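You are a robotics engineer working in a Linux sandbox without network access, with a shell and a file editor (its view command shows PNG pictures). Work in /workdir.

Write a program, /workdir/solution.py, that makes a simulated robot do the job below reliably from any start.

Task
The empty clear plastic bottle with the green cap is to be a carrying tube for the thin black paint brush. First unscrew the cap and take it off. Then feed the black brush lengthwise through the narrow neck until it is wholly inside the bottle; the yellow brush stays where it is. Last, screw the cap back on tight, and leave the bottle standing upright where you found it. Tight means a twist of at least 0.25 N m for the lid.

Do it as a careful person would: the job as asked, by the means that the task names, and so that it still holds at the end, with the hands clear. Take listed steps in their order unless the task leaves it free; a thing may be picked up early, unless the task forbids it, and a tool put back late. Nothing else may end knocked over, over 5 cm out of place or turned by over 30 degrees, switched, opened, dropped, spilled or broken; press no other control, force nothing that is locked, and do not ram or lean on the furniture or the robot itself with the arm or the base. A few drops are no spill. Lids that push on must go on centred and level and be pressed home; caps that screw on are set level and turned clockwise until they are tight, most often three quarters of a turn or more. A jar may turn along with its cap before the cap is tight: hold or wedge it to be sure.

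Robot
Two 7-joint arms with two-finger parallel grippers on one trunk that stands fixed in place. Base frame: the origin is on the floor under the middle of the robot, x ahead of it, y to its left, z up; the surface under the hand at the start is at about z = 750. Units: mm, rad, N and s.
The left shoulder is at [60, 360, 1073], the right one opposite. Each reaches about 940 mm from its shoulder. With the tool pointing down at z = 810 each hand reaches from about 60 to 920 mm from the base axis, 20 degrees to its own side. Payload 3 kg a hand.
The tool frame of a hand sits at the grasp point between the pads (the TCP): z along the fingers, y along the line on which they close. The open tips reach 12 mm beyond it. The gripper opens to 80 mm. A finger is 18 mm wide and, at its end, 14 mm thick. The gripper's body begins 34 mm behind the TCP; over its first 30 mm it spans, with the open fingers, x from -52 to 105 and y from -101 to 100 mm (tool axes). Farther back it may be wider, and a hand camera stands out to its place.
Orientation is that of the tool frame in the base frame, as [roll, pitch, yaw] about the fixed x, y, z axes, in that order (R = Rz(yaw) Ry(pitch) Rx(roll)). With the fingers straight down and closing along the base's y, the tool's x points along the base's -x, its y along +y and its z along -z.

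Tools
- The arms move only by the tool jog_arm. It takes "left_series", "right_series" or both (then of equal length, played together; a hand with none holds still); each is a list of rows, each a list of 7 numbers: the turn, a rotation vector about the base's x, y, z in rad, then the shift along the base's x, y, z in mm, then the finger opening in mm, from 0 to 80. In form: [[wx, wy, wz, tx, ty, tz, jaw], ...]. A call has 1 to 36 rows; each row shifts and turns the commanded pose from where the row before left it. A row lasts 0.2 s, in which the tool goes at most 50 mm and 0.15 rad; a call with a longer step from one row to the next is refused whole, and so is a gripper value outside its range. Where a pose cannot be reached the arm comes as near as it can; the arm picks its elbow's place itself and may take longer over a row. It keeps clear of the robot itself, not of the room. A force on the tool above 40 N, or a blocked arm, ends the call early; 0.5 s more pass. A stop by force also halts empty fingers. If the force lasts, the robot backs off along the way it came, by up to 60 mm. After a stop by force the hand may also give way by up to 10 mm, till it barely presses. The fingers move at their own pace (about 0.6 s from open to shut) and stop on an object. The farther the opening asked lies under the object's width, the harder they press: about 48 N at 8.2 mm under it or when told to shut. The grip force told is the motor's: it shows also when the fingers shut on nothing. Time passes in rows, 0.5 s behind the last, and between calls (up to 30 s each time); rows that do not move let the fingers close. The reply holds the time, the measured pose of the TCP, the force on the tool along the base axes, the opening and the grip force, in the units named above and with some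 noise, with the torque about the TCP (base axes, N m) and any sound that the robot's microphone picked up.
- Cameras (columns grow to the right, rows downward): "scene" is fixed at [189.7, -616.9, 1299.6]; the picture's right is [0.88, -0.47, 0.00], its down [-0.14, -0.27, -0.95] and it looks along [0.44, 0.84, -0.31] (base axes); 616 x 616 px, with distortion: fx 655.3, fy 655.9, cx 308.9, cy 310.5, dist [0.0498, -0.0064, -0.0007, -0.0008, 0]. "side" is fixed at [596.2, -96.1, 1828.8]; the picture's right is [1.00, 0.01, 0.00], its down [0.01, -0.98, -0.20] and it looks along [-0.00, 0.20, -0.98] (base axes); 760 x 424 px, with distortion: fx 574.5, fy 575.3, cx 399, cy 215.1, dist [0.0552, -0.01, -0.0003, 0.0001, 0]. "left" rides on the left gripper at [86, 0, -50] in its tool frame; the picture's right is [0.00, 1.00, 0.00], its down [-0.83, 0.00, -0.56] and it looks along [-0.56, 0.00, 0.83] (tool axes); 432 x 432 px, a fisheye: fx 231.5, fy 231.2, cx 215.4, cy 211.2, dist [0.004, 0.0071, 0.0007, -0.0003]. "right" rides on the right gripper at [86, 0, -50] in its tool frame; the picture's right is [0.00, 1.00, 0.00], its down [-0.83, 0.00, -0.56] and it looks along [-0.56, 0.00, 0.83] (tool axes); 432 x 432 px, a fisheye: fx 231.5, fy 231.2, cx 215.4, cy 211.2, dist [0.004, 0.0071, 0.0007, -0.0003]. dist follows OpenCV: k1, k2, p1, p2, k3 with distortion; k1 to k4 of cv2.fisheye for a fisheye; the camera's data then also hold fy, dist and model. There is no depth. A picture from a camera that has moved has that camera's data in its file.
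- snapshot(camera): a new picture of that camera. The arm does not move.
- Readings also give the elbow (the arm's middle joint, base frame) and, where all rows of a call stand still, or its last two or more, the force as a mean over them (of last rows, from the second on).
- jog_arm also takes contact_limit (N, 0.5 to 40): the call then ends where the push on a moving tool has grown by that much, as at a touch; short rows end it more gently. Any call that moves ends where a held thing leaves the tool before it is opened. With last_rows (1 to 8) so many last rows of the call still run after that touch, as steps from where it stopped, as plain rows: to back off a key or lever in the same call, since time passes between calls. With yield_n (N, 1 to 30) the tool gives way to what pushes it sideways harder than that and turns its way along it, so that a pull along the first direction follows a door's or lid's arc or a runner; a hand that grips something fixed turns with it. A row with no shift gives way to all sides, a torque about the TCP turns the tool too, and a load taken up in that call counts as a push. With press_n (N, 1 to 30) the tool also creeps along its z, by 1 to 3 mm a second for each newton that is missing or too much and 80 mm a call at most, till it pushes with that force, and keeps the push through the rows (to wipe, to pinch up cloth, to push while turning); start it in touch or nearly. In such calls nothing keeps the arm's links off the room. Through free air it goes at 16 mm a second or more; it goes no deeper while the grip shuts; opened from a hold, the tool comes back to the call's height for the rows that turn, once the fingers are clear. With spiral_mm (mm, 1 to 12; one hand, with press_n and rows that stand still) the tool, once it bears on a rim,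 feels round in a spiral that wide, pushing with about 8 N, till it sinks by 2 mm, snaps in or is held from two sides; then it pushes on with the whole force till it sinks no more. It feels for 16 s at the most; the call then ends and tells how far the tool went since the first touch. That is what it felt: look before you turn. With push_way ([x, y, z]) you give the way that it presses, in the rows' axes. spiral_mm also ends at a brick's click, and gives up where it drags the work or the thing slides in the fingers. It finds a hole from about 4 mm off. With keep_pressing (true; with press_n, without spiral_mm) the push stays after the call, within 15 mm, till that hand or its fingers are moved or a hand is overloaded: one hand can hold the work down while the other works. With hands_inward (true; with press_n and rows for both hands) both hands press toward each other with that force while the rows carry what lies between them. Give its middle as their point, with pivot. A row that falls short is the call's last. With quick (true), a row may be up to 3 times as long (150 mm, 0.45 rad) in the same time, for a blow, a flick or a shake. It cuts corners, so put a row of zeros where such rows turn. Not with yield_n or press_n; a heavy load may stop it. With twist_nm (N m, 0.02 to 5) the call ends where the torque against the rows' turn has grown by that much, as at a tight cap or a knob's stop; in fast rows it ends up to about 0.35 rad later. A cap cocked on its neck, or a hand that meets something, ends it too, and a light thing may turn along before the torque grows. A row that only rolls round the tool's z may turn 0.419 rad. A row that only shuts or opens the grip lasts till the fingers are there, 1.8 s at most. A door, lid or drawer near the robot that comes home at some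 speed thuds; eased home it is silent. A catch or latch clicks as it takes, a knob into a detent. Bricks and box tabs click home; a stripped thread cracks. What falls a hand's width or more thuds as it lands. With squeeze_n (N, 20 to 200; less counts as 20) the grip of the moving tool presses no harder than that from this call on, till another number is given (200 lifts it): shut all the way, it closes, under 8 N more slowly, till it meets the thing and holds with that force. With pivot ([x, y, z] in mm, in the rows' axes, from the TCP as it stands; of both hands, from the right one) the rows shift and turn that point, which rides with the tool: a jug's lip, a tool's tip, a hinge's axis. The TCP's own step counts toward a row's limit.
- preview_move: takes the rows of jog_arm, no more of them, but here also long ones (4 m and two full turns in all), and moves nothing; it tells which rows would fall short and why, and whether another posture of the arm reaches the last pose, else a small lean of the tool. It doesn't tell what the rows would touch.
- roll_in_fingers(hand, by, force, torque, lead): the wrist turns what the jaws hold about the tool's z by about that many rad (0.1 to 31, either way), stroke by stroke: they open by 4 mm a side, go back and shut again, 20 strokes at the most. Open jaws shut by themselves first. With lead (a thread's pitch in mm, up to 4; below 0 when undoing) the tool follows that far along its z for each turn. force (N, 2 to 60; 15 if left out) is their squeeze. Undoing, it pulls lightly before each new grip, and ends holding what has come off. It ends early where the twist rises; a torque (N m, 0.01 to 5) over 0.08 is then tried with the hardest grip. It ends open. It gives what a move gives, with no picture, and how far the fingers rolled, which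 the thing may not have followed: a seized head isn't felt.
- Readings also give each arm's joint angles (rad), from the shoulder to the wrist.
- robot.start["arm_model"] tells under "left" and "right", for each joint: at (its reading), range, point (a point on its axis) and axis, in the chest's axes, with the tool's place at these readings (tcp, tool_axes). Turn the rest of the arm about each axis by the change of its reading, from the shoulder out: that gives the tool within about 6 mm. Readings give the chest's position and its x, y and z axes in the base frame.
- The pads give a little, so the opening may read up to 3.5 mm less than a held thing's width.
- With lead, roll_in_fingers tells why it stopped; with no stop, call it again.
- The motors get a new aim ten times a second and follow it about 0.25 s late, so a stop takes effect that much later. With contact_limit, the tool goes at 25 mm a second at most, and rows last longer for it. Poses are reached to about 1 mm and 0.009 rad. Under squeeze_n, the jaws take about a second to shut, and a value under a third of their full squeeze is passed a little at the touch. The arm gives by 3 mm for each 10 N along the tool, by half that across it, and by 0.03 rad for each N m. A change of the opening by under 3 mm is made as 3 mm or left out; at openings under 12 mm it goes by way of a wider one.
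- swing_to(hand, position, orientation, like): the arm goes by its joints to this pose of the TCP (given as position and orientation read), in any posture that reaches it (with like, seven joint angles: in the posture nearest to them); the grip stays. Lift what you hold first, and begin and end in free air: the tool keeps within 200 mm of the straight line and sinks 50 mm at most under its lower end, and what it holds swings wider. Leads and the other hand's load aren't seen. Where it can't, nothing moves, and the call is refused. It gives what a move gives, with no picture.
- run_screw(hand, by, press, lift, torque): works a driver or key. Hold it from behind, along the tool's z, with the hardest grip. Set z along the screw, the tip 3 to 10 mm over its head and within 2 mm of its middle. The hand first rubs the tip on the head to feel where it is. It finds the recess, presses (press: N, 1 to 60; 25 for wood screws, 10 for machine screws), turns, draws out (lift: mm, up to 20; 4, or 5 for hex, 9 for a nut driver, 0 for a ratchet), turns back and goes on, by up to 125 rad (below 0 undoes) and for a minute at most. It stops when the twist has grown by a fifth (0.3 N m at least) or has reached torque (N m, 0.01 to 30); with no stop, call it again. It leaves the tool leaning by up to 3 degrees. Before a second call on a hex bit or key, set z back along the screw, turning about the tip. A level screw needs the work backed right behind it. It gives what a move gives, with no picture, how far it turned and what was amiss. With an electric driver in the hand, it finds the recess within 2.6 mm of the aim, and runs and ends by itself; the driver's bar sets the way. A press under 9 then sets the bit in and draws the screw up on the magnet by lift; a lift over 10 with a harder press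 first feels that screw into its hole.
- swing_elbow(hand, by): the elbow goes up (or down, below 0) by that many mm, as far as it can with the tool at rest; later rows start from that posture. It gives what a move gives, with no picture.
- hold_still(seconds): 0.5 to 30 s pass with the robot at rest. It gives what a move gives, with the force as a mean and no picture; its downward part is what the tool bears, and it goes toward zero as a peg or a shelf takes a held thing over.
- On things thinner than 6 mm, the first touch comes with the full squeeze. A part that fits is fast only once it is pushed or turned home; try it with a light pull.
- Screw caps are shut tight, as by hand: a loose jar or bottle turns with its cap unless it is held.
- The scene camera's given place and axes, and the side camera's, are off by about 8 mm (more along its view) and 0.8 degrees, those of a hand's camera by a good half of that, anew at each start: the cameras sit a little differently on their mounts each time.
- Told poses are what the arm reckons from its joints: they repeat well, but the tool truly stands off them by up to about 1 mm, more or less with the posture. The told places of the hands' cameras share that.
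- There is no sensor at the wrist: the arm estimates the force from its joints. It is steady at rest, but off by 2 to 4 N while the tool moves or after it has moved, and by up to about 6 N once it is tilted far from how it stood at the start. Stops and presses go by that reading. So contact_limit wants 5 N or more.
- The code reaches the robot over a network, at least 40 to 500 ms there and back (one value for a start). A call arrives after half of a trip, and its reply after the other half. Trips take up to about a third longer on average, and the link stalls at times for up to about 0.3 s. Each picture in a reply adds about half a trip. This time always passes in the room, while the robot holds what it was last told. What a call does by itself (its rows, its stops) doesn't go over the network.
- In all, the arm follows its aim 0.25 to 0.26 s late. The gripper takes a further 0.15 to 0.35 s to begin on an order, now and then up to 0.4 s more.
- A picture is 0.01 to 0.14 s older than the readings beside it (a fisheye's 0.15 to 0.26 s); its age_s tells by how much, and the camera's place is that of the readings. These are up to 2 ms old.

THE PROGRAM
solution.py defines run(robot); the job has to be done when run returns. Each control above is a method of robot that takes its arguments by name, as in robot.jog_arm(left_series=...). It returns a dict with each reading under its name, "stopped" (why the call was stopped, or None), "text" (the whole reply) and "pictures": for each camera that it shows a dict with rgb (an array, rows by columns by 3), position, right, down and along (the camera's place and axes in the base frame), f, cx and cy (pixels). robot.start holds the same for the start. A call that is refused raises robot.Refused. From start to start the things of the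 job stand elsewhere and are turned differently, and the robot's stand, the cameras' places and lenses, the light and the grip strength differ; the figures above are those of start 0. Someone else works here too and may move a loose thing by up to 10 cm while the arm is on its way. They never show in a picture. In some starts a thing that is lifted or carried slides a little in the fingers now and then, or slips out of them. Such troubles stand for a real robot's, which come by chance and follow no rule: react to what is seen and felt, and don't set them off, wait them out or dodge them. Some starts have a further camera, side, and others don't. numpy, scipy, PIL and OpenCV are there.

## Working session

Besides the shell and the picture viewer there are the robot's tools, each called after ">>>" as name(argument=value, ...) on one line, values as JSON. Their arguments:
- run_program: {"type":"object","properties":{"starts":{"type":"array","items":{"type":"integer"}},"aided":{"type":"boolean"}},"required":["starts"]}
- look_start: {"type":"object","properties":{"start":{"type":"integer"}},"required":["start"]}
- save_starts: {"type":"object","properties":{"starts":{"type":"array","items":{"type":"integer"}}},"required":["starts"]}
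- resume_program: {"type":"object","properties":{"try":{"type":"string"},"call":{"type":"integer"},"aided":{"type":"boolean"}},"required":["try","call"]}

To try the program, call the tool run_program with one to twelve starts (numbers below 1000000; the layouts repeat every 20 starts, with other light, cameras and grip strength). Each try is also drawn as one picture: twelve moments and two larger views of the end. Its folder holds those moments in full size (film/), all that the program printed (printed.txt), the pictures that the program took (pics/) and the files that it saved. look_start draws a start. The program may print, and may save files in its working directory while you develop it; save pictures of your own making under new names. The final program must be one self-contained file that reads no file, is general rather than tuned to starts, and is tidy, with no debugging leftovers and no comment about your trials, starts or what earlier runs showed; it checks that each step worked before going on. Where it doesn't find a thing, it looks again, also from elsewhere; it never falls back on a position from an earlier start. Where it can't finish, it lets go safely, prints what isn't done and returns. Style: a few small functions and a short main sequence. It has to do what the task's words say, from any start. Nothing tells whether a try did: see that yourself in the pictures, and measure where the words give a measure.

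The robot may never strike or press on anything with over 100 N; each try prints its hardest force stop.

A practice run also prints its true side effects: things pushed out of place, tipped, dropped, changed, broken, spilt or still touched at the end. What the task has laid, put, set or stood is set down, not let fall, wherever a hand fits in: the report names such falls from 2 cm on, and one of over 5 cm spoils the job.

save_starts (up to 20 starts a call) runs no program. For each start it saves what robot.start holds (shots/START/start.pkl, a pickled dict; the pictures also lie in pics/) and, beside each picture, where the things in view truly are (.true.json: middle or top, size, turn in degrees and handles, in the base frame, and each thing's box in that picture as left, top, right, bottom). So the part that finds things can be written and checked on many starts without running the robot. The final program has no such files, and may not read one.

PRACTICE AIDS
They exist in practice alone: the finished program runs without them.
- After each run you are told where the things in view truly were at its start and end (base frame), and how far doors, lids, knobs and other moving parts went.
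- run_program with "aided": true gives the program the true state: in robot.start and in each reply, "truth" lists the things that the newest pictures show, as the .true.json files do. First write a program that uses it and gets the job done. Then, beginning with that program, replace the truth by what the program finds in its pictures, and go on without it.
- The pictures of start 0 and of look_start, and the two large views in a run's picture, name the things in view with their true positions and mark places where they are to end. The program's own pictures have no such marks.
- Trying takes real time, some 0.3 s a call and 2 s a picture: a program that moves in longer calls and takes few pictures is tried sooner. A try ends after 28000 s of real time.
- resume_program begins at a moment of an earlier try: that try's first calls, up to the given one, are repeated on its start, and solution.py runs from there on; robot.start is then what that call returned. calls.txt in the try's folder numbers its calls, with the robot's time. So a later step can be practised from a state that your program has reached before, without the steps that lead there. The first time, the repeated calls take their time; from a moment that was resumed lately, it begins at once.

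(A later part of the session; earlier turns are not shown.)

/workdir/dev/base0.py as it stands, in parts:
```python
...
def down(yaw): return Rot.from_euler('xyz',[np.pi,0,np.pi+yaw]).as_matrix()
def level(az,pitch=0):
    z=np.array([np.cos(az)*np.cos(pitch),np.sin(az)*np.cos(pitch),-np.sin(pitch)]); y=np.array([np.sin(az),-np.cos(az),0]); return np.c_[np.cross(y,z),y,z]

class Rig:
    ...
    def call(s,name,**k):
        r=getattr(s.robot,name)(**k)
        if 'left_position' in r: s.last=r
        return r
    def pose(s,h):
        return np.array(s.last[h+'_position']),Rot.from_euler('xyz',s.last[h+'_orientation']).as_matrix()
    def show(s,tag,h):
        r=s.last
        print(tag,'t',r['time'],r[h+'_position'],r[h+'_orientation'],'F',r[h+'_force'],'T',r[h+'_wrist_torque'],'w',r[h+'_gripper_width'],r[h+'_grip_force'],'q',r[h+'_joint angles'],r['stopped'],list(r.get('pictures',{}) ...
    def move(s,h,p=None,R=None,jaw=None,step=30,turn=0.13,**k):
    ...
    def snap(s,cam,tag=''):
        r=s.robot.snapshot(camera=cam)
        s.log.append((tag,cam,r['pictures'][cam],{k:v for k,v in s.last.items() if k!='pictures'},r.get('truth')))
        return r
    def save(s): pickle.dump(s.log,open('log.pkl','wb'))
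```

>>> run_program(starts=[7], aided=true)

```text
start 7: the program ran to its end; ended at 40 s after 26 calls; force stops 0; side effects: none; picture: runs/002_start7/film.png
truly, at the start (base frame, mm): soda bottle middle [570.0, -54.0, 866.0], turned 154.0 degrees; black paint brush middle [480.0, 150.0, 753.0], turned 180.0 degrees; lid middle [570.0, -54.0, 978.0], turned 154.0 degrees
truly, at the end (base frame, mm): soda bottle middle [570.0, -54.0, 866.0], turned 154.0 degrees; black paint brush middle [480.0, 150.0, 753.0], turned 180.0 degrees; lid middle [570.0, -54.0, 978.0], turned 154.0 degrees; yellow paint brush middle [620.0, 190.0, 753.0], turned 180.0 degrees
', 'pictures']
roll t 5.2 [569.7, -54.3, 1046.7] [-3.138, 0.005, 2.176] F [2.7, -0.3, -0.5] T [0.21, 0.36, -0.13] w 80.0 0.0 q [0.445, 0.162, 0.103, 1.925, -0.026, 1.058, 1.524] None []
roll t 10.7 [570.0, -53.7, 1049.7] [-3.14, 0.0, -1.093] F [1.2, 0.5, 1.4] T [0.09, 0.29, -0.11] w 80.0 0.0 q [0.244, 0.166, 0.311, 1.923, -0.058, 1.059, -1.47] None []
roll t 13.7 [569.6, -54.0, 1048.3] [3.138, -0.005, 0.396] F [0.2, -0.1, -1.2] T [0.16, 0.06, -0.28] w 80.0 0.1 q [0.141, 0.171, 0.422, 1.929, -0.086, 1.054, -2.937] None []
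low t 20.1 [570.1, -53.9, 1002.1] [-3.14, 0.002, -2.602] F [4.0, 1.3, 0.8] T [0.02, 0.49, -0.2] w 80.0 0.1 q [0.335, 0.213, 0.216, 1.983, -0.058, 0.949, 0.04] None []
low t 21.0 [569.8, -53.9, 986.0] [3.135, -0.002, -2.593] F [1.4, 0.7, 0.9] T [0.09, 0.3, -0.13] w 80.0 0.0 q [0.333, 0.236, 0.216, 1.995, -0.056, 0.918, 0.03] None []
brush t 26.4 [480.3, 150.1, 873.6] [3.14, 0.007, -1.566] F [0.8, -1.0, 1.7] T [0.11, 0.21, 0.26] w 80.0 0.1 q [0.222, 0.134, 0.236, 2.499, -0.073, 0.517, 2.094] None []
brush t 29.6 [480.1, 149.4, 812.4] [3.14, -0.005, 3.136] F [1.4, 0.3, 0.8] T [-0.09, 0.2, 0.19] w 80.0 0.1 q [0.099, 0.318, 0.323, 2.48, -0.272, 0.377, 0.654] None []
brush t 31.3 [480.6, 150.4, 813.7] [3.14, -0.003, 3.138] F [1.2, 0.7, 0.2] T [-0.12, 0.18, 0.14] w 0.0 31.3 q [0.096, 0.314, 0.323, 2.482, -0.269, 0.379, 0.653] None []
side t 37.7 [570.4, 166.4, 981.6] [-1.616, -1.564, -3.096] F [3.8, -0.1, 5.6] T [0.24, -0.17, -0.5] w 80.0 0.0 q [-0.045, 0.368, 0.017, 2.215, 1.543, 1.581, 0.552] None []
time: 37.7
left_position: [570.4, 166.4, 981.6]
left_orientation: [-1.616, -1.564, -3.096]
left_force: [3.8, -0.1, 5.6]
left_wrist_torque: [0.24, -0.17, -0.5]
left_gripper_width: 80.0
left_grip_force: 0.0
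left_joint angles: [-0.045, 0.368, 0.017, 2.215, 1.543, 1.581, 0.552]
left_elbow: [251.0, 367.1, 1338.1]
right_position: [569.8, -54.3, 1078.9]
right_orientation: [-3.14, 0.005, -2.602]
right_force: [1.2, 1.0, 1.4]
right_wrist_torque: [0.12, 0.19, -0.09]
right_gripper_width: 80.0
right_grip_force: 0.0
right_joint angles: [0.328, 0.136, 0.223, 1.881, -0.035, 1.124, 0.024]
right_elbow: [169.8, -303.0, 1375.1]
left joints allow a turn about the tool's z of: [4.189, -1.396]
chest position: [-0.2, -0.4, 1072.9]
chest axes: [[1.0, 0.0, 0.0003], [0.0, 1.0, 0.0001], [-0.0003, -0.0001, 1.0]]
side t 39.6 [569.2, 65.8, 848.0] [1.295, -1.571, 0.272] F [2.7, 1.2, 4.0] T [0.22, -0.17, -0.23] w 80.0 0.1 q [0.066, 0.721, 0.12, 2.051, 1.686, 1.442, 0.363] None []
```

```bash
cd /workdir/runs/002_start7; ls . pics film; head -60 printed.txt | cut -c1-250; cat calls.txt | cut -c1-200 | head -8; python3 -c "
import pickle,cv2,numpy as np
L=pickle.load(open('log.pkl','rb'))
ims=[cv2.resize(l[2]['rgb'][:,:,::-1],(640,640),interpolation=cv2.INTER_CUBIC) for l in L]
print(len(ims))
cv2.imwrite('/tmp/a.png',np.vstack([np.hstack([ims[0],ims[4],ims[5]]),np.hstack([ims[6],ims[7],ims[8]]),np.hstack([ims[9],ims[10],ims[11]])]))
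"
```

```text
.:
calls.txt
film
film.png
log.pkl
pics
printed.txt
solution.py

film:
00_0s.png
01_5s.png
02_5s.png
03_11s.png
04_19s.png
05_26s.png
06_26s.png
07_35s.png
08_40s.png
09_40s.png
10_40s.png
11_40s.png

pics:
000_left.json
000_left.png
000_right.json
000_right.png
000_scene.json
000_scene.png
000_side.json
000_side.png
002_right.json
002_right.png
005_right.json
005_right.png
008_right.json
008_right.png
010_right.json
010_right.png
014_right.json
014_right.png
016_right.json
016_right.png
020_left.json
020_left.png
022_left.json
022_left.png
024_left.json
024_left.png
028_left.json
028_left.png
030_left.json
030_left.png
032_scene.json
032_scene.png
time: 2.2
left_position: [611.2, 322.9, 1302.3]
left_orientation: [3.141, 0.002, 3.141]
left_force: [1.3, -0.5, 1.5]
left_wrist_torque: [-0.04, 0.2, 0.18]
left_gripper_width: 80.0
left_grip_force: 0.0
left_joint angles: [0.086, 0.028, -0.017, 1.436, 0.0, 1.676, 0.066]
left_elbow: [151.0, 353.9, 1387.1]
right_position: [570.3, -54.1, 1048.8]
right_orientation: [3.141, -0.004, -2.599]
right_force: [1.2, 0.1, 1.0]
right_wrist_torque: [0.17, 0.09, -0.08]
right_gripper_width: 80.0
right_grip_force: 0.0
right_joint angles: [0.353, 0.166, 0.197, 1.918, -0.037, 1.065, 0.023]
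right_elbow: [178.1, -298.8, 1371.1]
right joints allow a turn about the tool's z of: [2.094, -3.665]
chest position: [0.0, -0.5, 1072.9]
chest axes: [[1.0, 0.0, 0.0001], [0.0, 1.0, 0.0002], [-0.0001, -0.0002, 1.0]]
['stopped', 'text', 'time', 'left_position', 'left_orientation', 'left_force', 'left_wrist_torque', 'left_gripper_width', 'left_grip_force', 'left_joint angles', 'left_elbow', 'right_position', 'right_orientation', 'right_force', 'right_wrist_torque'
taken
['stopped', 'text', 'taken', 'truth', 'pictures']
roll t 5.2 [569.7, -54.3, 1046.7] [-3.138, 0.005, 2.176] F [2.7, -0.3, -0.5] T [0.21, 0.36, -0.13] w 80.0 0.0 q [0.445, 0.162, 0.103, 1.925, -0.026, 1.058, 1.524] None []
roll t 10.7 [570.0, -53.7, 1049.7] [-3.14, 0.0, -1.093] F [1.2, 0.5, 1.4] T [0.09, 0.29, -0.11] w 80.0 0.0 q [0.244, 0.166, 0.311, 1.923, -0.058, 1.059, -1.47] None []
roll t 13.7 [569.6, -54.0, 1048.3] [3.138, -0.005, 0.396] F [0.2, -0.1, -1.2] T [0.16, 0.06, -0.28] w 80.0 0.1 q [0.141, 0.171, 0.422, 1.929, -0.086, 1.054, -2.937] None []
low t 20.1 [570.1, -53.9, 1002.1] [-3.14, 0.002, -2.602] F [4.0, 1.3, 0.8] T [0.02, 0.49, -0.2] w 80.0 0.1 q [0.335, 0.213, 0.216, 1.983, -0.058, 0.949, 0.04] None []
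low t 21.0 [569.8, -53.9, 986.0] [3.135, -0.002, -2.593] F [1.4, 0.7, 0.9] T [0.09, 0.3, -0.13] w 80.0 0.0 q [0.333, 0.236, 0.216, 1.995, -0.056, 0.918, 0.03] None []
brush t 26.4 [480.3, 150.1, 873.6] [3.14, 0.007, -1.566] F [0.8, -1.0, 1.7] T [0.11, 0.21, 0.26] w 80.0 0.1 q [0.222, 0.134, 0.236, 2.499, -0.073, 0.517, 2.094] None []
brush t 29.6 [480.1, 149.4, 812.4] [3.14, -0.005, 3.136] F [1.4, 0.3, 0.8] T [-0.09, 0.2, 0.19] w 80.0 0.1 q [0.099, 0.318, 0.323, 2.48, -0.272, 0.377, 0.654] None []
brush t 31.3 [480.6, 150.4, 813.7] [3.14, -0.003, 3.138] F [1.2, 0.7, 0.2] T [-0.12, 0.18, 0.14] w 0.0 31.3 q [0.096, 0.314, 0.323, 2.482, -0.269, 0.379, 0.653] None []
side t 37.7 [570.4, 166.4, 981.6] [-1.616, -1.564, -3.096] F [3.8, -0.1, 5.6] T [0.24, -0.17, -0.5] w 80.0 0.0 q [-0.045, 0.368, 0.017, 2.215, 1.543, 1.581, 0.552] None []
time: 37.7
left_position: [570.4, 166.4, 981.6]
left_orientation: [-1.616, -1.564, -3.096]
left_force: [3.8, -0.1, 5.6]
left_wrist_torque: [0.24, -0.17, -0.5]
left_gripper_width: 80.0
left_grip_force: 0.0
left_joint angles: [-0.045, 0.368, 0.017, 2.215, 1.543, 1.581, 0.552]
left_elbow: [251.0, 367.1, 1338.1]
right_position: [569.8, -54.3, 1078.9]
right_orientation: [-3.14, 0.005, -2.602]
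right_force: [1.2, 1.0, 1.4]
right_wrist_torque: [0.12, 0.19, -0.09]
right_gripper_width: 80.0
right_grip_force: 0.0
right_joint angles: [0.328, 0.136, 0.223, 1.881, -0.035, 1.124, 0.024]
right_elbow: [169.8, -303.0, 1375.1]
left joints allow a turn about the tool's z of: [4.189, -1.396]
chest position: [-0.2, -0.4, 1072.9]
chest axes: [[1.0, 0.0, 0.0003], [0.0, 1.0, 0.0001], [-0.0003, -0.0001, 1.0]]
side t 39.6 [569.2, 65.8, 848.0] [1.295, -1.571, 0.272] F [2.7, 1.2, 4.0] T [0.22, -0.17, -0.23] w 80.0 0.1 q [0.066, 0.721, 0.12, 2.051, 1.686, 1.442, 0.363] None []
1 2.2 s jog_arm
2 2.2 s snapshot
3 5.2 s jog_arm
4 5.3 s snapshot
5 10.7 s jog_arm
6 10.7 s snapshot
7 13.7 s jog_arm
8 13.8 s snapshot
12
```

View /tmp/a.png

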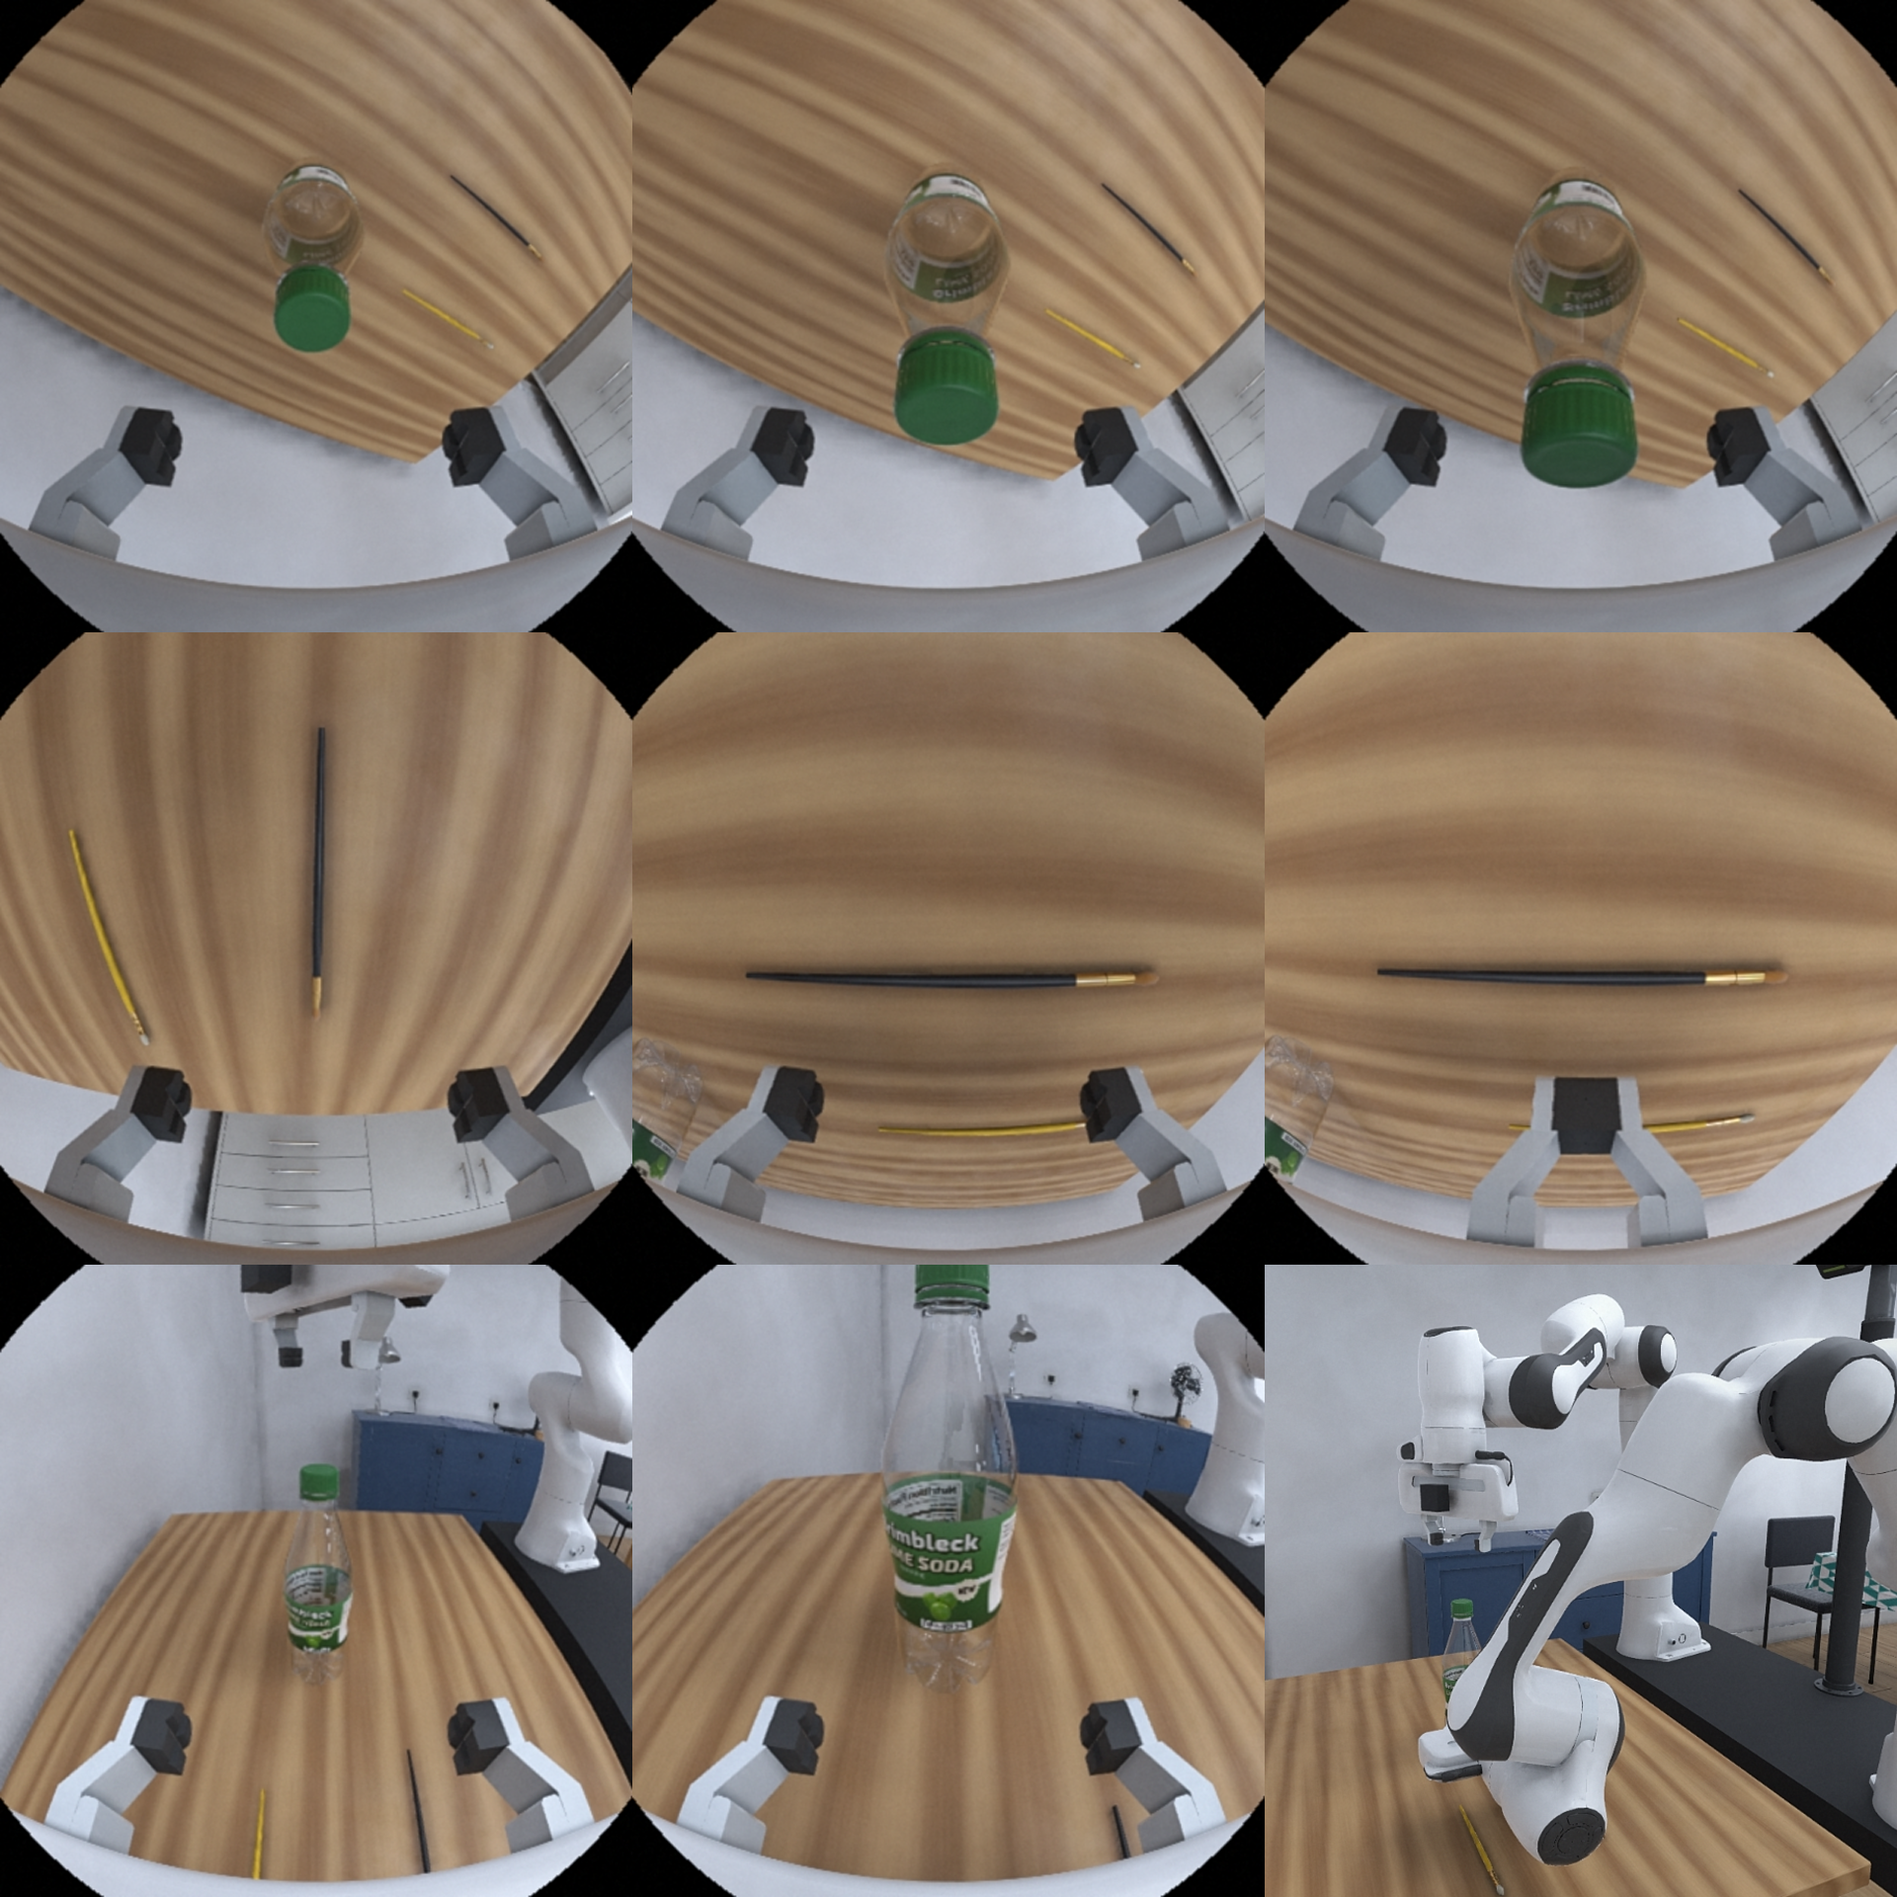

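```bash
cd /workdir/dev; cat > cam.py <<'EOF'
import numpy as np, cv2
def project(pic,P):
    A=np.array([pic['right'],pic['down'],pic['along']]); q=(np.asarray(P,float)-pic['position'])@A.T
    k=pic['dist']; r=np.hypot(q[...,0],q[...,1])+1e-9
    if pic['model']=='fisheye':
        t=np.arctan2(r,q[...,2]); d=t*(1+k[0]*t**2+k[1]*t**4+k[2]*t**6+k[3]*t**8)
    else:
        t=r/q[...,2]; d=t*(1+k[0]*t**2+k[1]*t**4)
    return np.stack([pic['cx']+pic['f']*d*q[...,0]/r,pic['cy']+pic['fy']*d*q[...,1]/r],-1)
def rectify(pic,o,u,v,nu,nv,s):
    a,b=np.meshgrid(np.arange(nu)*s,np.arange(nv)*s)
    uv=project(pic,np.array(o)+a[...,None]*np.array(u)+b[...,None]*np.array(v)).astype(np.float32)
    return cv2.remap(pic['rgb'],uv[...,0],uv[...,1],cv2.INTER_CUBIC)
EOF
python3 -c "
from cam import *
import pickle
L=pickle.load(open('../runs/002_start7/log.pkl','rb'))
out=[]
for i in (9,10):
    im=rectify(L[i][2],[570+50,-54,1000],[-1,0,0],[0,0,-1],400,1040,0.25)[:,:,::-1].copy()
    for z in range(750,1000,10):
        y=(1000-z)*4; cv2.line(im,(0,y),(30,y),(0,0,255),1); cv2.putText(im,str(z),(0,y-2),0,0.4,(0,0,255))
    for x in (-33,33,-16,16): cv2.line(im,(200+x*4,0),(200+x*4,1040),(255,0,0),1)
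    out.append(im)
im=rectify(L[7][2],[480-25,150+130,753],[1,0,0],[0,-1,0],200,1040,0.25)[:,:,::-1].copy()
for z in range(-120,130,10):
    y=(130-z)*4; cv2.line(im,(0,y),(30,y),(0,0,255),1); cv2.putText(im,str(z),(0,y-2),0,0.4,(0,0,255))
out.append(im)
cv2.imwrite('/tmp/a.png',np.hstack(out))
"
```

```text
(no output)
```

View /tmp/a.png

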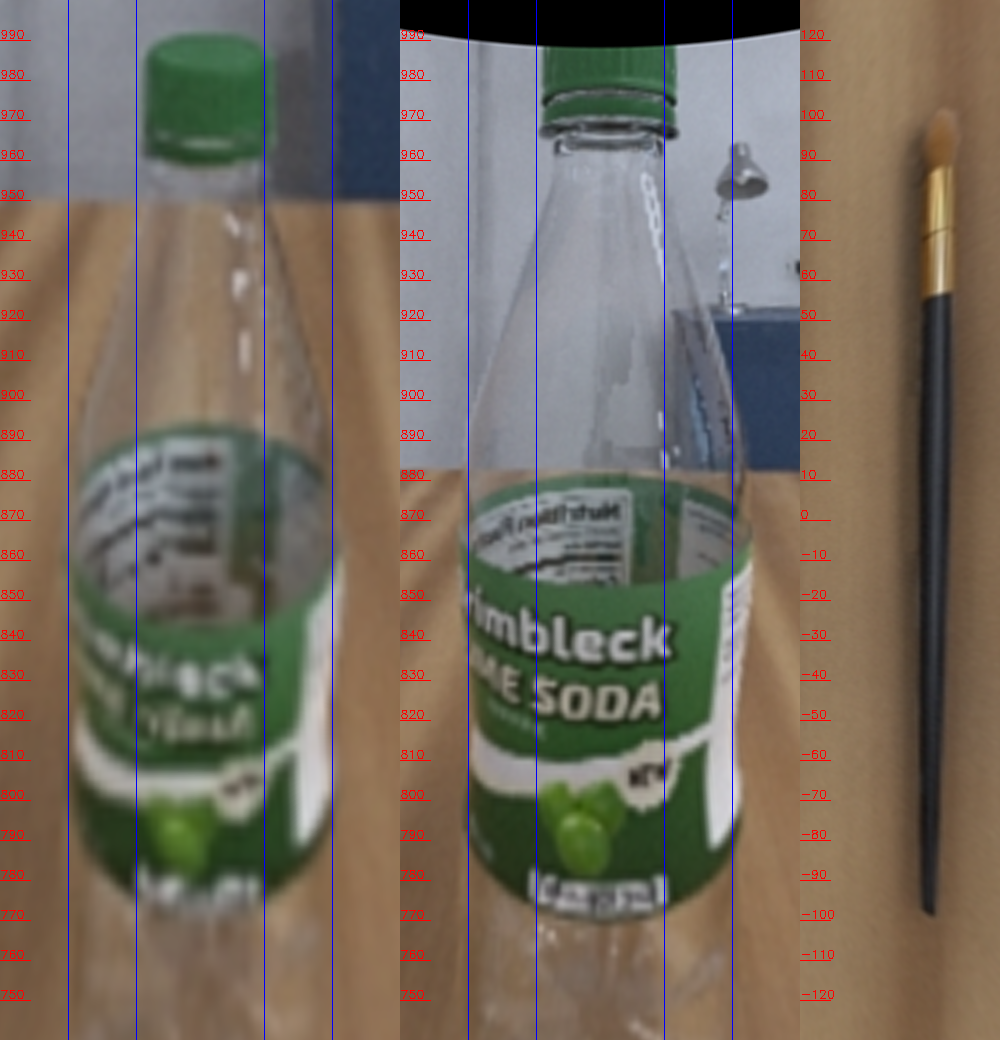

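```bash
cd /workdir && cat dev/base0.py > solution.py; cat >> solution.py <<'EOF'

def truth(g,cam='scene'):
    r=g.snap(cam)
    T={t['name']:t for t in r['truth']}
    print('   truth',[(n,t['centre'],t['yaw'],t['tilt']) for n,t in T.items()])
    return T
def extra(r):
    print('   >>',[l for l in r['text'].split('\n') if not l.startswith(('left_','right_','chest','time'))])
def run(robot):
    g=Rig(robot)
    T={t['name']:t for t in robot.start['truth']}
    cap=np.array(T['lid']['centre']); br=np.array(T['black paint brush']['centre'])
    az=np.arctan2(cap[1]+360,cap[0]-60)
    g.move('right',cap+[0,0,70],down(az))
    R=level(-np.pi/2)
    g.move('left',[480,250,1100],down(np.pi/2))
    g.move('left',[cap[0],cap[1]+200,980],R)
    g.move('left',[cap[0],cap[1]+100,845],R)
    g.move('left',[cap[0],cap[1]+100,845],R)
    g.move('left',[cap[0],cap[1]+4,845],R,step=10); g.show('at','left')
    r=g.move('left',jaw=0,squeeze_n=30); g.show('grip','left'); extra(r)
    r=g.call('hold_still',seconds=1); g.show('grip','left')
    truth(g,'right')
    g.move('right',cap+[0,0,20],down(az),jaw=50)
    g.move('right',cap+[0,0,6],down(az),step=5); g.show('at','right')
    g.snap('right')
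    r=g.move('right',jaw=0,squeeze_n=40); g.show('grip','right'); extra(r)
    r=g.call('hold_still',seconds=1); g.show('grip','right');g.show('grip','left')
    truth(g,'right')
    for i in range(12):
        r=g.call('jog_arm',right_series=[[0,0,0.1 if i<4 else 0.28,0,0,(0.1 if i<4 else 0.28)*3/6.283,0]]*1); g.show('turn','right'); extra(r)
        print('        L',r['left_force'],r['left_wrist_torque'])
    truth(g,'right')
    r=g.call('roll_in_fingers',hand='right',by=-15,force=30,lead=-3); g.show('roll','right'); extra(r)
    truth(g,'right')
    g.save()
EOF
```

```text
(no output)
```

>>> run_program(starts=[7], aided=true)

```text
start 7: the program ran to its end; ended at 51 s after 30 calls; force stops 0; side effects: soda is still touched; soda/cap is still touched; picture: runs/003_start7/film.png
truly, at the start (base frame, mm): soda bottle middle [570.0, -54.0, 866.0], turned 154.0 degrees; black paint brush middle [480.0, 150.0, 753.0], turned 180.0 degrees; lid middle [570.0, -54.0, 978.0], turned 154.0 degrees
truly, at the end (base frame, mm): soda bottle middle [570.0, -55.0, 867.0], turned 154.0 degrees; black paint brush middle [480.0, 150.0, 753.0], turned 180.0 degrees; lid middle [571.0, -55.0, 988.0], turned -165.0 degrees; yellow paint brush middle [620.0, 190.0, 753.0], turned 180.0 degrees
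turn t 28.2 [570.1, -54.3, 984.8] [-3.134, 0.003, -1.36] F [1.5, 1.4, 2.2] T [0.05, 0.11, -0.08] w 30.6 39.7 q [0.23, 0.239, 0.323, 2.004, -0.094, 0.904, -1.178] None []
   >> ["right joints allow a turn about the tool's z of: [3.316, -2.967]"]
        L [3.2, 0.7, 5.6] [0.18, -0.13, -0.3]
turn t 29.0 [570.2, -54.2, 985.0] [-3.134, 0.004, -1.08] F [1.5, 0.8, -0.6] T [-0.13, 0.18, -0.16] w 30.6 39.8 q [0.201, 0.243, 0.354, 2.004, -0.101, 0.906, -1.452] None []
   >> ["right joints allow a turn about the tool's z of: [3.665, -2.269]"]
        L [3.5, 0.5, 5.1] [0.17, -0.11, -0.33]
turn t 29.7 [570.4, -54.2, 985.4] [-3.135, 0.004, -0.803] F [0.2, 0.2, 3.0] T [0.01, -0.02, -0.17] w 30.6 40.4 q [0.171, 0.246, 0.386, 2.002, -0.11, 0.908, -1.724] None []
   >> ["right joints allow a turn about the tool's z of: [3.84, -1.92]"]
        L [3.4, 0.6, 5.2] [0.2, -0.15, -0.33]
turn t 30.5 [570.6, -54.1, 985.6] [-3.135, 0.003, -0.52] F [1.4, -0.4, 4.8] T [0.18, 0.14, -0.09] w 30.6 40.0 q [0.141, 0.25, 0.417, 2.0, -0.12, 0.911, -2.002] None []
   >> ["right joints allow a turn about the tool's z of: [4.189, -2.094]"]
        L [3.6, 0.6, 5.1] [0.18, -0.11, -0.32]
turn t 31.2 [570.3, -54.6, 985.8] [-3.133, 0.002, -0.236] F [0.3, 0.7, 3.8] T [0.22, 0.05, -0.18] w 30.6 40.3 q [0.108, 0.251, 0.45, 2.0, -0.127, 0.913, -2.281] None []
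   >> ["right joints allow a turn about the tool's z of: [4.363, -1.396]"]
        L [3.9, 0.2, 4.7] [0.28, -0.11, -0.33]
turn t 32.0 [570.4, -54.0, 985.8] [-3.136, 0.004, 0.039] F [2.6, 1.1, 1.8] T [0.2, 0.26, -0.12] w 30.6 39.8 q [0.08, 0.258, 0.483, 1.995, -0.141, 0.92, -2.545] None []
   >> ["right joints allow a turn about the tool's z of: [4.712, -1.571]"]
        L [3.3, 0.2, 4.9] [0.24, -0.14, -0.31]
   truth [('soda bottle', [570.0, -55.0, 866.0], 154.0, 0), ('black paint brush', [480.0, 150.0, 753.0], 180.0, 89), ('lid', [570.0, -55.0, 980.0], -55.0, 0), ('yellow paint brush', [620.0, 190.0, 753.0], 180.0, 89)]
roll t 50.5 [570.7, -54.1, 993.2] [-3.133, 0.002, 1.257] F [0.8, 0.6, -0.2] T [0.15, 0.08, -0.11] w 30.8 27.4 q [-0.295, 0.347, 0.895, 1.972, -0.319, 0.979, -3.643] it has come off its thread and is still held []
   >> ['fingers rolled: -4.363', 'strokes: 2', 'stopped: it has come off its thread and is still held']
   truth [('soda bottle', [570.0, -55.0, 867.0], 154.0, 0), ('black paint brush', [480.0, 150.0, 753.0], 180.0, 89), ('lid', [571.0, -55.0, 988.0], -165.0, 1), ('yellow paint brush', [620.0, 190.0, 753.0], 180.0, 89)]
```

```bash
cd /workdir/runs/003_start7; head -28 printed.txt | cut -c1-230; cat calls.txt | tail -5
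```

```text
at t 13.7 [570.3, -50.7, 844.5] [0.016, -1.57, 1.56] F [3.5, 0.9, 4.6] T [0.22, -0.12, -0.4] w 80.0 0.1 q [0.291, 0.785, 0.124, 1.923, 1.888, 1.333, 0.382] None []
grip t 15.4 [570.6, -50.3, 844.7] [-2.901, -1.571, -1.808] F [4.5, 0.4, 4.9] T [0.18, -0.26, -0.55] w 57.3 24.6 q [0.291, 0.785, 0.124, 1.923, 1.888, 1.335, 0.382] None []
   >> ["left joints allow a turn about the tool's z of: [4.014, -1.571]"]
grip t 17.0 [570.5, -50.4, 844.7] [-2.944, -1.57, -1.763] F [4.5, 0.3, 4.8] T [0.2, -0.27, -0.52] w 57.3 25.1 q [0.291, 0.785, 0.124, 1.923, 1.888, 1.335, 0.382] None []
   truth [('soda bottle', [570.0, -54.0, 867.0], 154.0, 0), ('black paint brush', [480.0, 150.0, 753.0], 180.0, 89), ('lid', [570.0, -54.0, 979.0], 154.0, 0), ('yellow paint brush', [620.0, 190.0, 753.0], 180.0, 89)]
at t 19.7 [569.8, -54.1, 984.5] [-3.135, 0.002, -2.597] F [0.8, 0.8, 1.6] T [-0.05, 0.13, -0.15] w 50.0 0.0 q [0.358, 0.234, 0.194, 2.002, -0.065, 0.909, 0.04] None []
grip t 20.9 [569.8, -54.2, 984.0] [-3.136, 0.004, -2.597] F [0.6, 0.7, 1.4] T [-0.02, 0.09, -0.15] w 30.6 39.7 q [0.358, 0.234, 0.194, 2.002, -0.063, 0.908, 0.04] None []
   >> ["right joints allow a turn about the tool's z of: [2.094, -4.189]"]
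grip t 22.5 [569.8, -54.1, 984.0] [-3.136, 0.004, -2.597] F [0.5, 0.6, 1.5] T [-0.03, 0.14, -0.14] w 30.6 39.2 q [0.358, 0.234, 0.194, 2.002, -0.063, 0.908, 0.04] None []
grip t 22.5 [570.6, -50.5, 844.8] [-3.105, -1.571, -1.604] F [4.7, 0.2, 5.4] T [0.24, -0.3, -0.61] w 57.3 25.2 q [0.291, 0.785, 0.124, 1.923, 1.888, 1.335, 0.382] None []
   truth [('soda bottle', [570.0, -54.0, 867.0], 154.0, 0), ('black paint brush', [480.0, 150.0, 753.0], 180.0, 89), ('lid', [571.0, -55.0, 979.0], 154.0, 0), ('yellow paint brush', [620.0, 190.0, 753.0], 180.0, 89)]
turn t 23.4 [570.2, -54.1, 984.1] [-3.136, 0.003, -2.515] F [1.5, 0.7, 1.3] T [0.04, 0.21, -0.63] w 30.6 40.1 q [0.349, 0.236, 0.202, 2.002, -0.065, 0.906, -0.042] None []
   >> ["right joints allow a turn about the tool's z of: [2.094, -3.665]"]
        L [4.2, 0.4, 5.1] [0.18, -0.15, 0.01]
turn t 24.3 [570.1, -54.2, 984.1] [-3.138, 0.004, -2.41] F [0.5, 1.1, 0.9] T [-0.08, 0.07, -0.57] w 30.6 40.3 q [0.339, 0.236, 0.213, 2.002, -0.066, 0.906, -0.145] None []
   >> ["right joints allow a turn about the tool's z of: [2.269, -4.014]"]
        L [4.1, 0.9, 5.6] [0.18, -0.15, -0.03]
turn t 25.1 [570.0, -54.2, 984.2] [-3.138, 0.004, -2.307] F [1.0, 0.1, 2.3] T [0.06, 0.19, -0.42] w 30.6 39.8 q [0.328, 0.236, 0.223, 2.002, -0.07, 0.906, -0.248] None []
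   >> ["right joints allow a turn about the tool's z of: [2.443, -3.491]"]
        L [3.8, 0.7, 5.4] [0.19, -0.08, -0.1]
turn t 25.8 [570.0, -54.2, 984.3] [-3.138, 0.003, -2.205] F [1.8, 0.1, 2.5] T [0.1, 0.29, -0.2] w 30.6 39.8 q [0.318, 0.236, 0.234, 2.004, -0.072, 0.906, -0.347] None []
   >> ["right joints allow a turn about the tool's z of: [2.443, -3.84]"]
        L [3.7, 0.8, 5.5] [0.17, -0.08, -0.19]
turn t 26.6 [570.0, -54.2, 984.4] [-3.136, 0.004, -1.922] F [1.2, 0.9, 2.0] T [0.17, 0.13, -0.12] w 30.6 39.1 q [0.288, 0.237, 0.264, 2.004, -0.08, 0.906, -0.627] None []
   >> ["right joints allow a turn about the tool's z of: [2.793, -3.142]"]
        L [3.5, 0.8, 5.6] [0.19, -0.1, -0.31]
turn t 27.4 [570.0, -54.2, 984.6] [-3.136, 0.003, -1.641] F [1.3, 0.5, 1.2] T [0.11, 0.2, 0.01] w 30.6 40.7 q [0.26, 0.237, 0.293, 2.004, -0.087, 0.904, -0.902] None []
   >> ["right joints allow a turn about the tool's z of: [2.967, -2.793]"]
26 31.2 s jog_arm
27 32.0 s jog_arm
28 32.1 s snapshot
29 50.5 s roll_in_fingers
30 50.5 s snapshot
```

View /workdir/runs/003_start7/film.png

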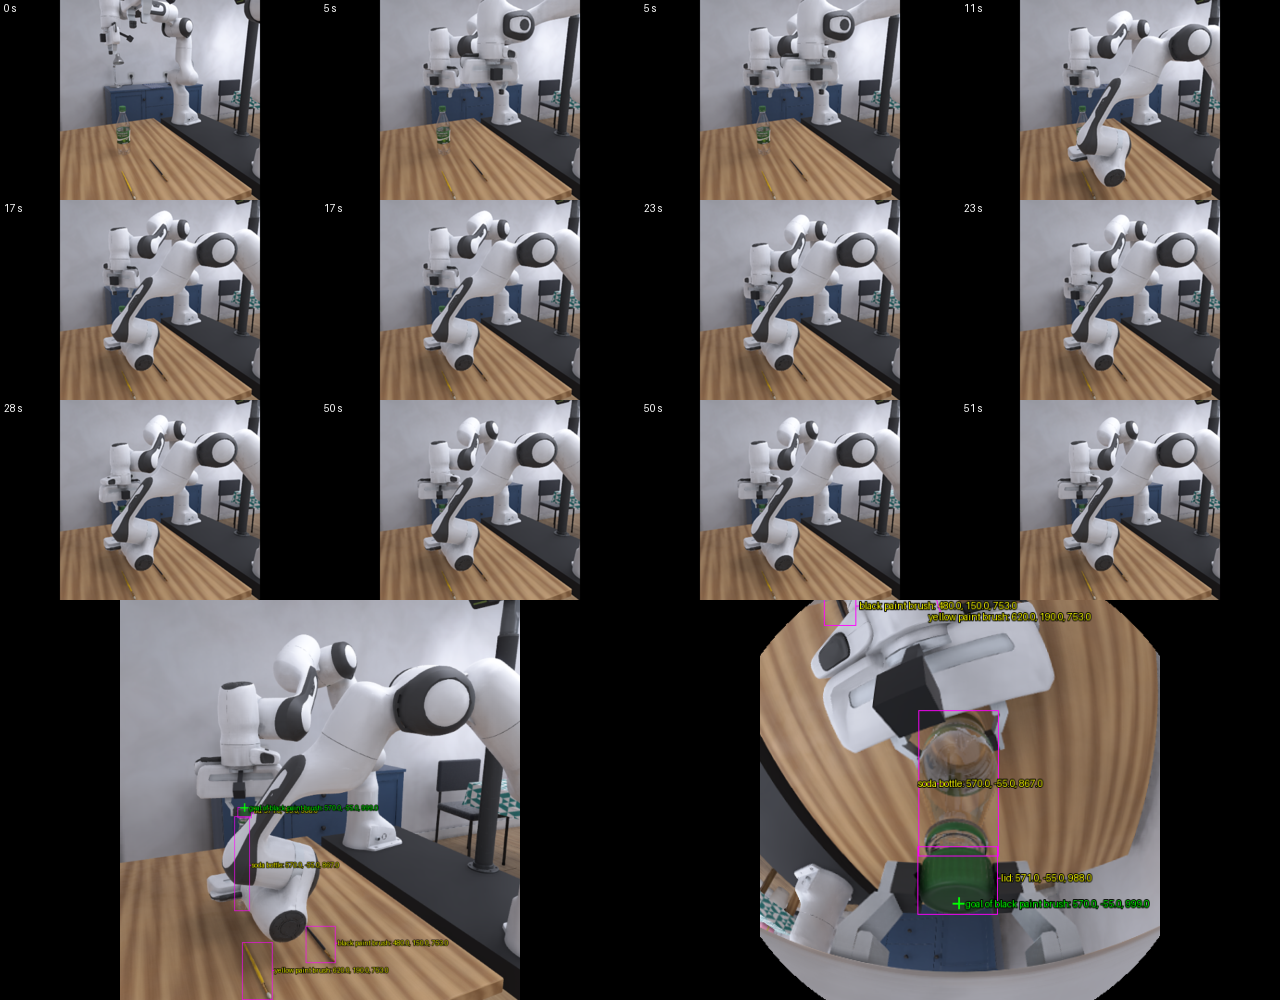

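```bash
cd /workdir && cat >> dev/base0.py <<'EOF'

def truth(g,cam='scene'):
    r=g.snap(cam)
    T={t['name']:t for t in r['truth']}
    print('   truth',[(n[:6],t['centre'],t['yaw'],t['tilt']) for n,t in T.items() if n[0]!='y'])
    return T
def extra(r):
    e=[l for l in r['text'].split('\n') if not l.startswith(('left','right','chest','time'))]
    if e: print('   >>',e)
EOF
cat dev/base0.py > solution.py; cat >> solution.py <<'EOF'

def hold(g,cap,z):
    R=level(-np.pi/2)
    g.move('left',[cap[0],cap[1]+100,z],R,jaw=80)
    g.move('left',[cap[0],cap[1]+100,z],R)
    g.move('left',[cap[0],cap[1]+3,z],R,step=10); g.show('at','left')
    r=g.move('left',jaw=0,squeeze_n=25); g.show('grip','left'); extra(r)
def run(robot):
    g=Rig(robot)
    T={t['name']:t for t in robot.start['truth']}
    cap=np.array(T['lid']['centre']); br=np.array(T['black paint brush']['centre'])
    az=np.arctan2(cap[1]+360,cap[0]-60)
    g.move('right',cap+[0,0,70],down(az-1.5))
    R=level(-np.pi/2)
    g.move('left',[480,250,1100],down(np.pi/2))
    g.move('left',[cap[0],cap[1]+200,980],R)
    hold(g,cap,866)
    truth(g,'right')
    g.move('right',cap+[0,0,20],down(az-1.5),jaw=50)
    g.move('right',cap+[0,0,6],down(az-1.5),step=5); g.show('at','right')
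    r=g.move('right',jaw=0,squeeze_n=40); g.show('grip','right'); extra(r)
    r=g.call('roll_in_fingers',hand='right',by=-15,force=30,lead=-3); g.show('roll','right'); extra(r)
    truth(g,'right')
    p,Rc=g.pose('right')
    g.move('right',p+[0,0,40],step=10); g.snap('right')
    g.move('right',p+[0,0,60],down(az+1.5))
    g.move('right',p+[0,0,60],down(az))
    g.move('right',p+[-150,-120,60],down(az)); g.show('away','right'); truth(g,'right')
    g.move('left',jaw=80); g.show('open','left')
    g.move('left',[cap[0],cap[1]+100,866],step=15)
    g.move('left',[cap[0],cap[1]+200,1000]); truth(g,'right')
    grip=np.array([br[0],br[1]+62,0])
    g.move('left',grip+[0,0,1050],down(np.pi/2))
    g.move('left',grip+[0,0,950],down(0))
    g.move('left',grip+[0,0,850],down(-np.pi/2),jaw=30)
    g.move('left',grip+[0,0,775],down(-np.pi/2)); g.show('pre','left'); g.snap('left')
    r=g.move('left',grip+[0,0,755],step=2,contact_limit=5); g.show('touch','left'); extra(r)
    r=g.call('hold_still',seconds=0.5); g.show('still','left')
    r=g.call('jog_arm',left_series=[[0,0,0,0,0,0,30]]); g.show('zero','left')
    r=g.call('jog_arm',left_series=[[0,0,0,0,0,1,30]]); g.show('up1','left')
    r=g.move('left',jaw=0,squeeze_n=30); g.show('grip','left'); extra(r); truth(g,'left')
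    g.move('left',grip+[0,0,800],step=10); g.show('lift','left'); truth(g,'left')
    g.move('left',grip+[0,0,1100]); 
    g.move('left',grip+[0,0,1150],down(0)); 
    g.move('left',grip+[0,0,1170],down(np.pi/2-0.5)); 
    g.move('left',grip+[0,0,1170],R); g.show('up','left'); truth(g,'left')
    g.move('left',[cap[0],cap[1]+9,1160],R); g.show('over','left'); truth(g,'left'); truth(g,'right'); 
    g.move('left',[cap[0],cap[1]+9,1120],R,step=10); truth(g,'right')
    g.move('left',[cap[0],cap[1]+9,996],R,step=10); g.show('in','left'); truth(g,'right')
    r=g.move('left',jaw=20); extra(r); r=g.call('hold_still',seconds=1); extra(r); truth(g,'right')
    g.move('left',[cap[0],cap[1]+100,1010],R)
    hold(g,cap,866)
    g.move('right',p+[0,0,60],down(az+1.5))
    g.move('right',p+[0,0,30],down(az+3)); g.show('over','right'); truth(g,'right')
    g.move('right',p+[0,0,5],down(az+3)); g.show('over','right')
    r=g.move('right',p+[0,0,-10],step=2,contact_limit=5); g.show('touch','right'); extra(r); truth(g,'right')
    r=g.call('roll_in_fingers',hand='right',by=15,force=30,lead=3,torque=0.45); g.show('roll','right'); extra(r)
    truth(g,'right')
    g.move('right',p+[0,0,60],jaw=60)
    g.move('left',jaw=80)
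    g.move('left',[cap[0],cap[1]+100,866],step=15)
    g.save()
EOF
```

```text
(no output)
```

>>> run_program(starts=[7], aided=true)

```text
start 7: the program ran to its end; ended at 132 s after 67 calls; force stops 0; side effects: none; picture: runs/004_start7/film.png
truly, at the start (base frame, mm): soda bottle middle [570.0, -54.0, 866.0], turned 154.0 degrees; black paint brush middle [480.0, 150.0, 753.0], turned 180.0 degrees; lid middle [570.0, -54.0, 978.0], turned 154.0 degrees
truly, at the end (base frame, mm): soda bottle middle [569.0, -54.0, 866.0], turned 154.0 degrees; black paint brush middle [571.0, -48.0, 844.0], turned 0.0 degrees; lid middle [569.0, -54.0, 978.0], turned 137.0 degrees; yellow paint brush middle [620.0, 190.0, 753.0], turned 180.0 degrees
, -54.0, 866.0], 154.0, 0), ('black ', [570.0, -56.0, 1060.0], 0.0, 1), ('lid', [418.0, -174.0, 1046.0], -123.0, 0)]
in t 90.5 [569.6, -45.5, 995.1] [2.681, -1.567, -1.106] F [3.3, -0.1, 4.8] T [0.17, -0.13, -0.32] w 4.4 40.0 q [0.192, 0.435, 0.237, 2.072, 1.85, 1.25, 0.583] None []
   truth [('soda b', [569.0, -54.0, 866.0], 154.0, 0), ('black ', [570.0, -57.0, 934.0], 0.0, 1), ('lid', [418.0, -174.0, 1047.0], -123.0, 0)]
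   truth [('soda b', [569.0, -54.0, 866.0], 154.0, 0), ('black ', [570.0, -49.0, 844.0], 0.0, 5), ('lid', [418.0, -174.0, 1047.0], -123.0, 0)]
at t 99.8 [569.7, -50.8, 864.7] [1.463, -1.571, 0.106] F [3.7, 0.2, 4.3] T [0.11, -0.11, -0.41] w 79.5 0.1 q [0.18, 0.752, 0.248, 1.944, 1.834, 1.269, 0.391] None []
grip t 101.4 [569.7, -51.0, 866.0] [-1.642, -1.57, -3.072] F [4.0, 0.5, 5.0] T [0.19, -0.17, -0.51] w 60.1 20.3 q [0.18, 0.749, 0.248, 1.946, 1.834, 1.269, 0.393] None []
over t 107.3 [570.2, -54.1, 1022.1] [-3.14, 0.0, 0.398] F [1.5, -0.1, 1.1] T [0.17, 0.19, -0.04] w 30.4 39.4 q [-0.089, 0.234, 0.667, 1.957, -0.169, 1.007, -2.885] None []
   truth [('soda b', [569.0, -54.0, 867.0], 154.0, 0), ('black ', [570.0, -49.0, 844.0], 0.0, 5), ('lid', [571.0, -54.0, 1016.0], 49.0, 0)]
over t 108.2 [568.8, -53.5, 997.4] [3.141, 0.0, 0.398] F [0.4, -0.2, 0.3] T [0.15, 0.13, -0.21] w 30.4 38.4 q [-0.079, 0.265, 0.658, 1.986, -0.197, 0.953, -2.862] None []
touch t 110.1 [569.1, -54.0, 987.2] [-3.14, 0.002, 0.396] F [2.3, -1.5, 2.8] T [0.32, 0.34, -0.22] w 30.4 39.2 q [-0.075, 0.281, 0.653, 1.995, -0.209, 0.934, -2.855] stopped in row 7 (right hand): the force on the tool changed by as much as was asked; the commanded pose now lies on the row's line, as far along as the tool got []
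   >> ["stopped in row 7 (right hand): the force on the tool changed by as much as was asked; the commanded pose now lies on the row's line, as far along as the tool got"]
   truth [('soda b', [570.0, -54.0, 867.0], 154.0, 0), ('black ', [570.0, -49.0, 844.0], 0.0, 6), ('lid', [570.0, -54.0, 982.0], 49.0, 0)]
roll t 128.0 [569.8, -53.8, 984.5] [-3.14, -0.002, 2.974] F [0.9, 0.1, -0.1] T [0.14, 0.17, -0.18] w 46.8 0.1 q [0.328, 0.237, 0.223, 1.997, -0.066, 0.916, 0.754] the twist at the wrist rose to the torque asked for []
   >> ['fingers rolled: 3.962', 'strokes: 3', 'stopped: the twist at the wrist rose to the torque asked for']
   truth [('soda b', [570.0, -54.0, 867.0], 154.0, 0), ('black ', [569.0, -48.0, 844.0], 0.0, 5), ('lid', [570.0, -55.0, 979.0], 137.0, 0)]
```

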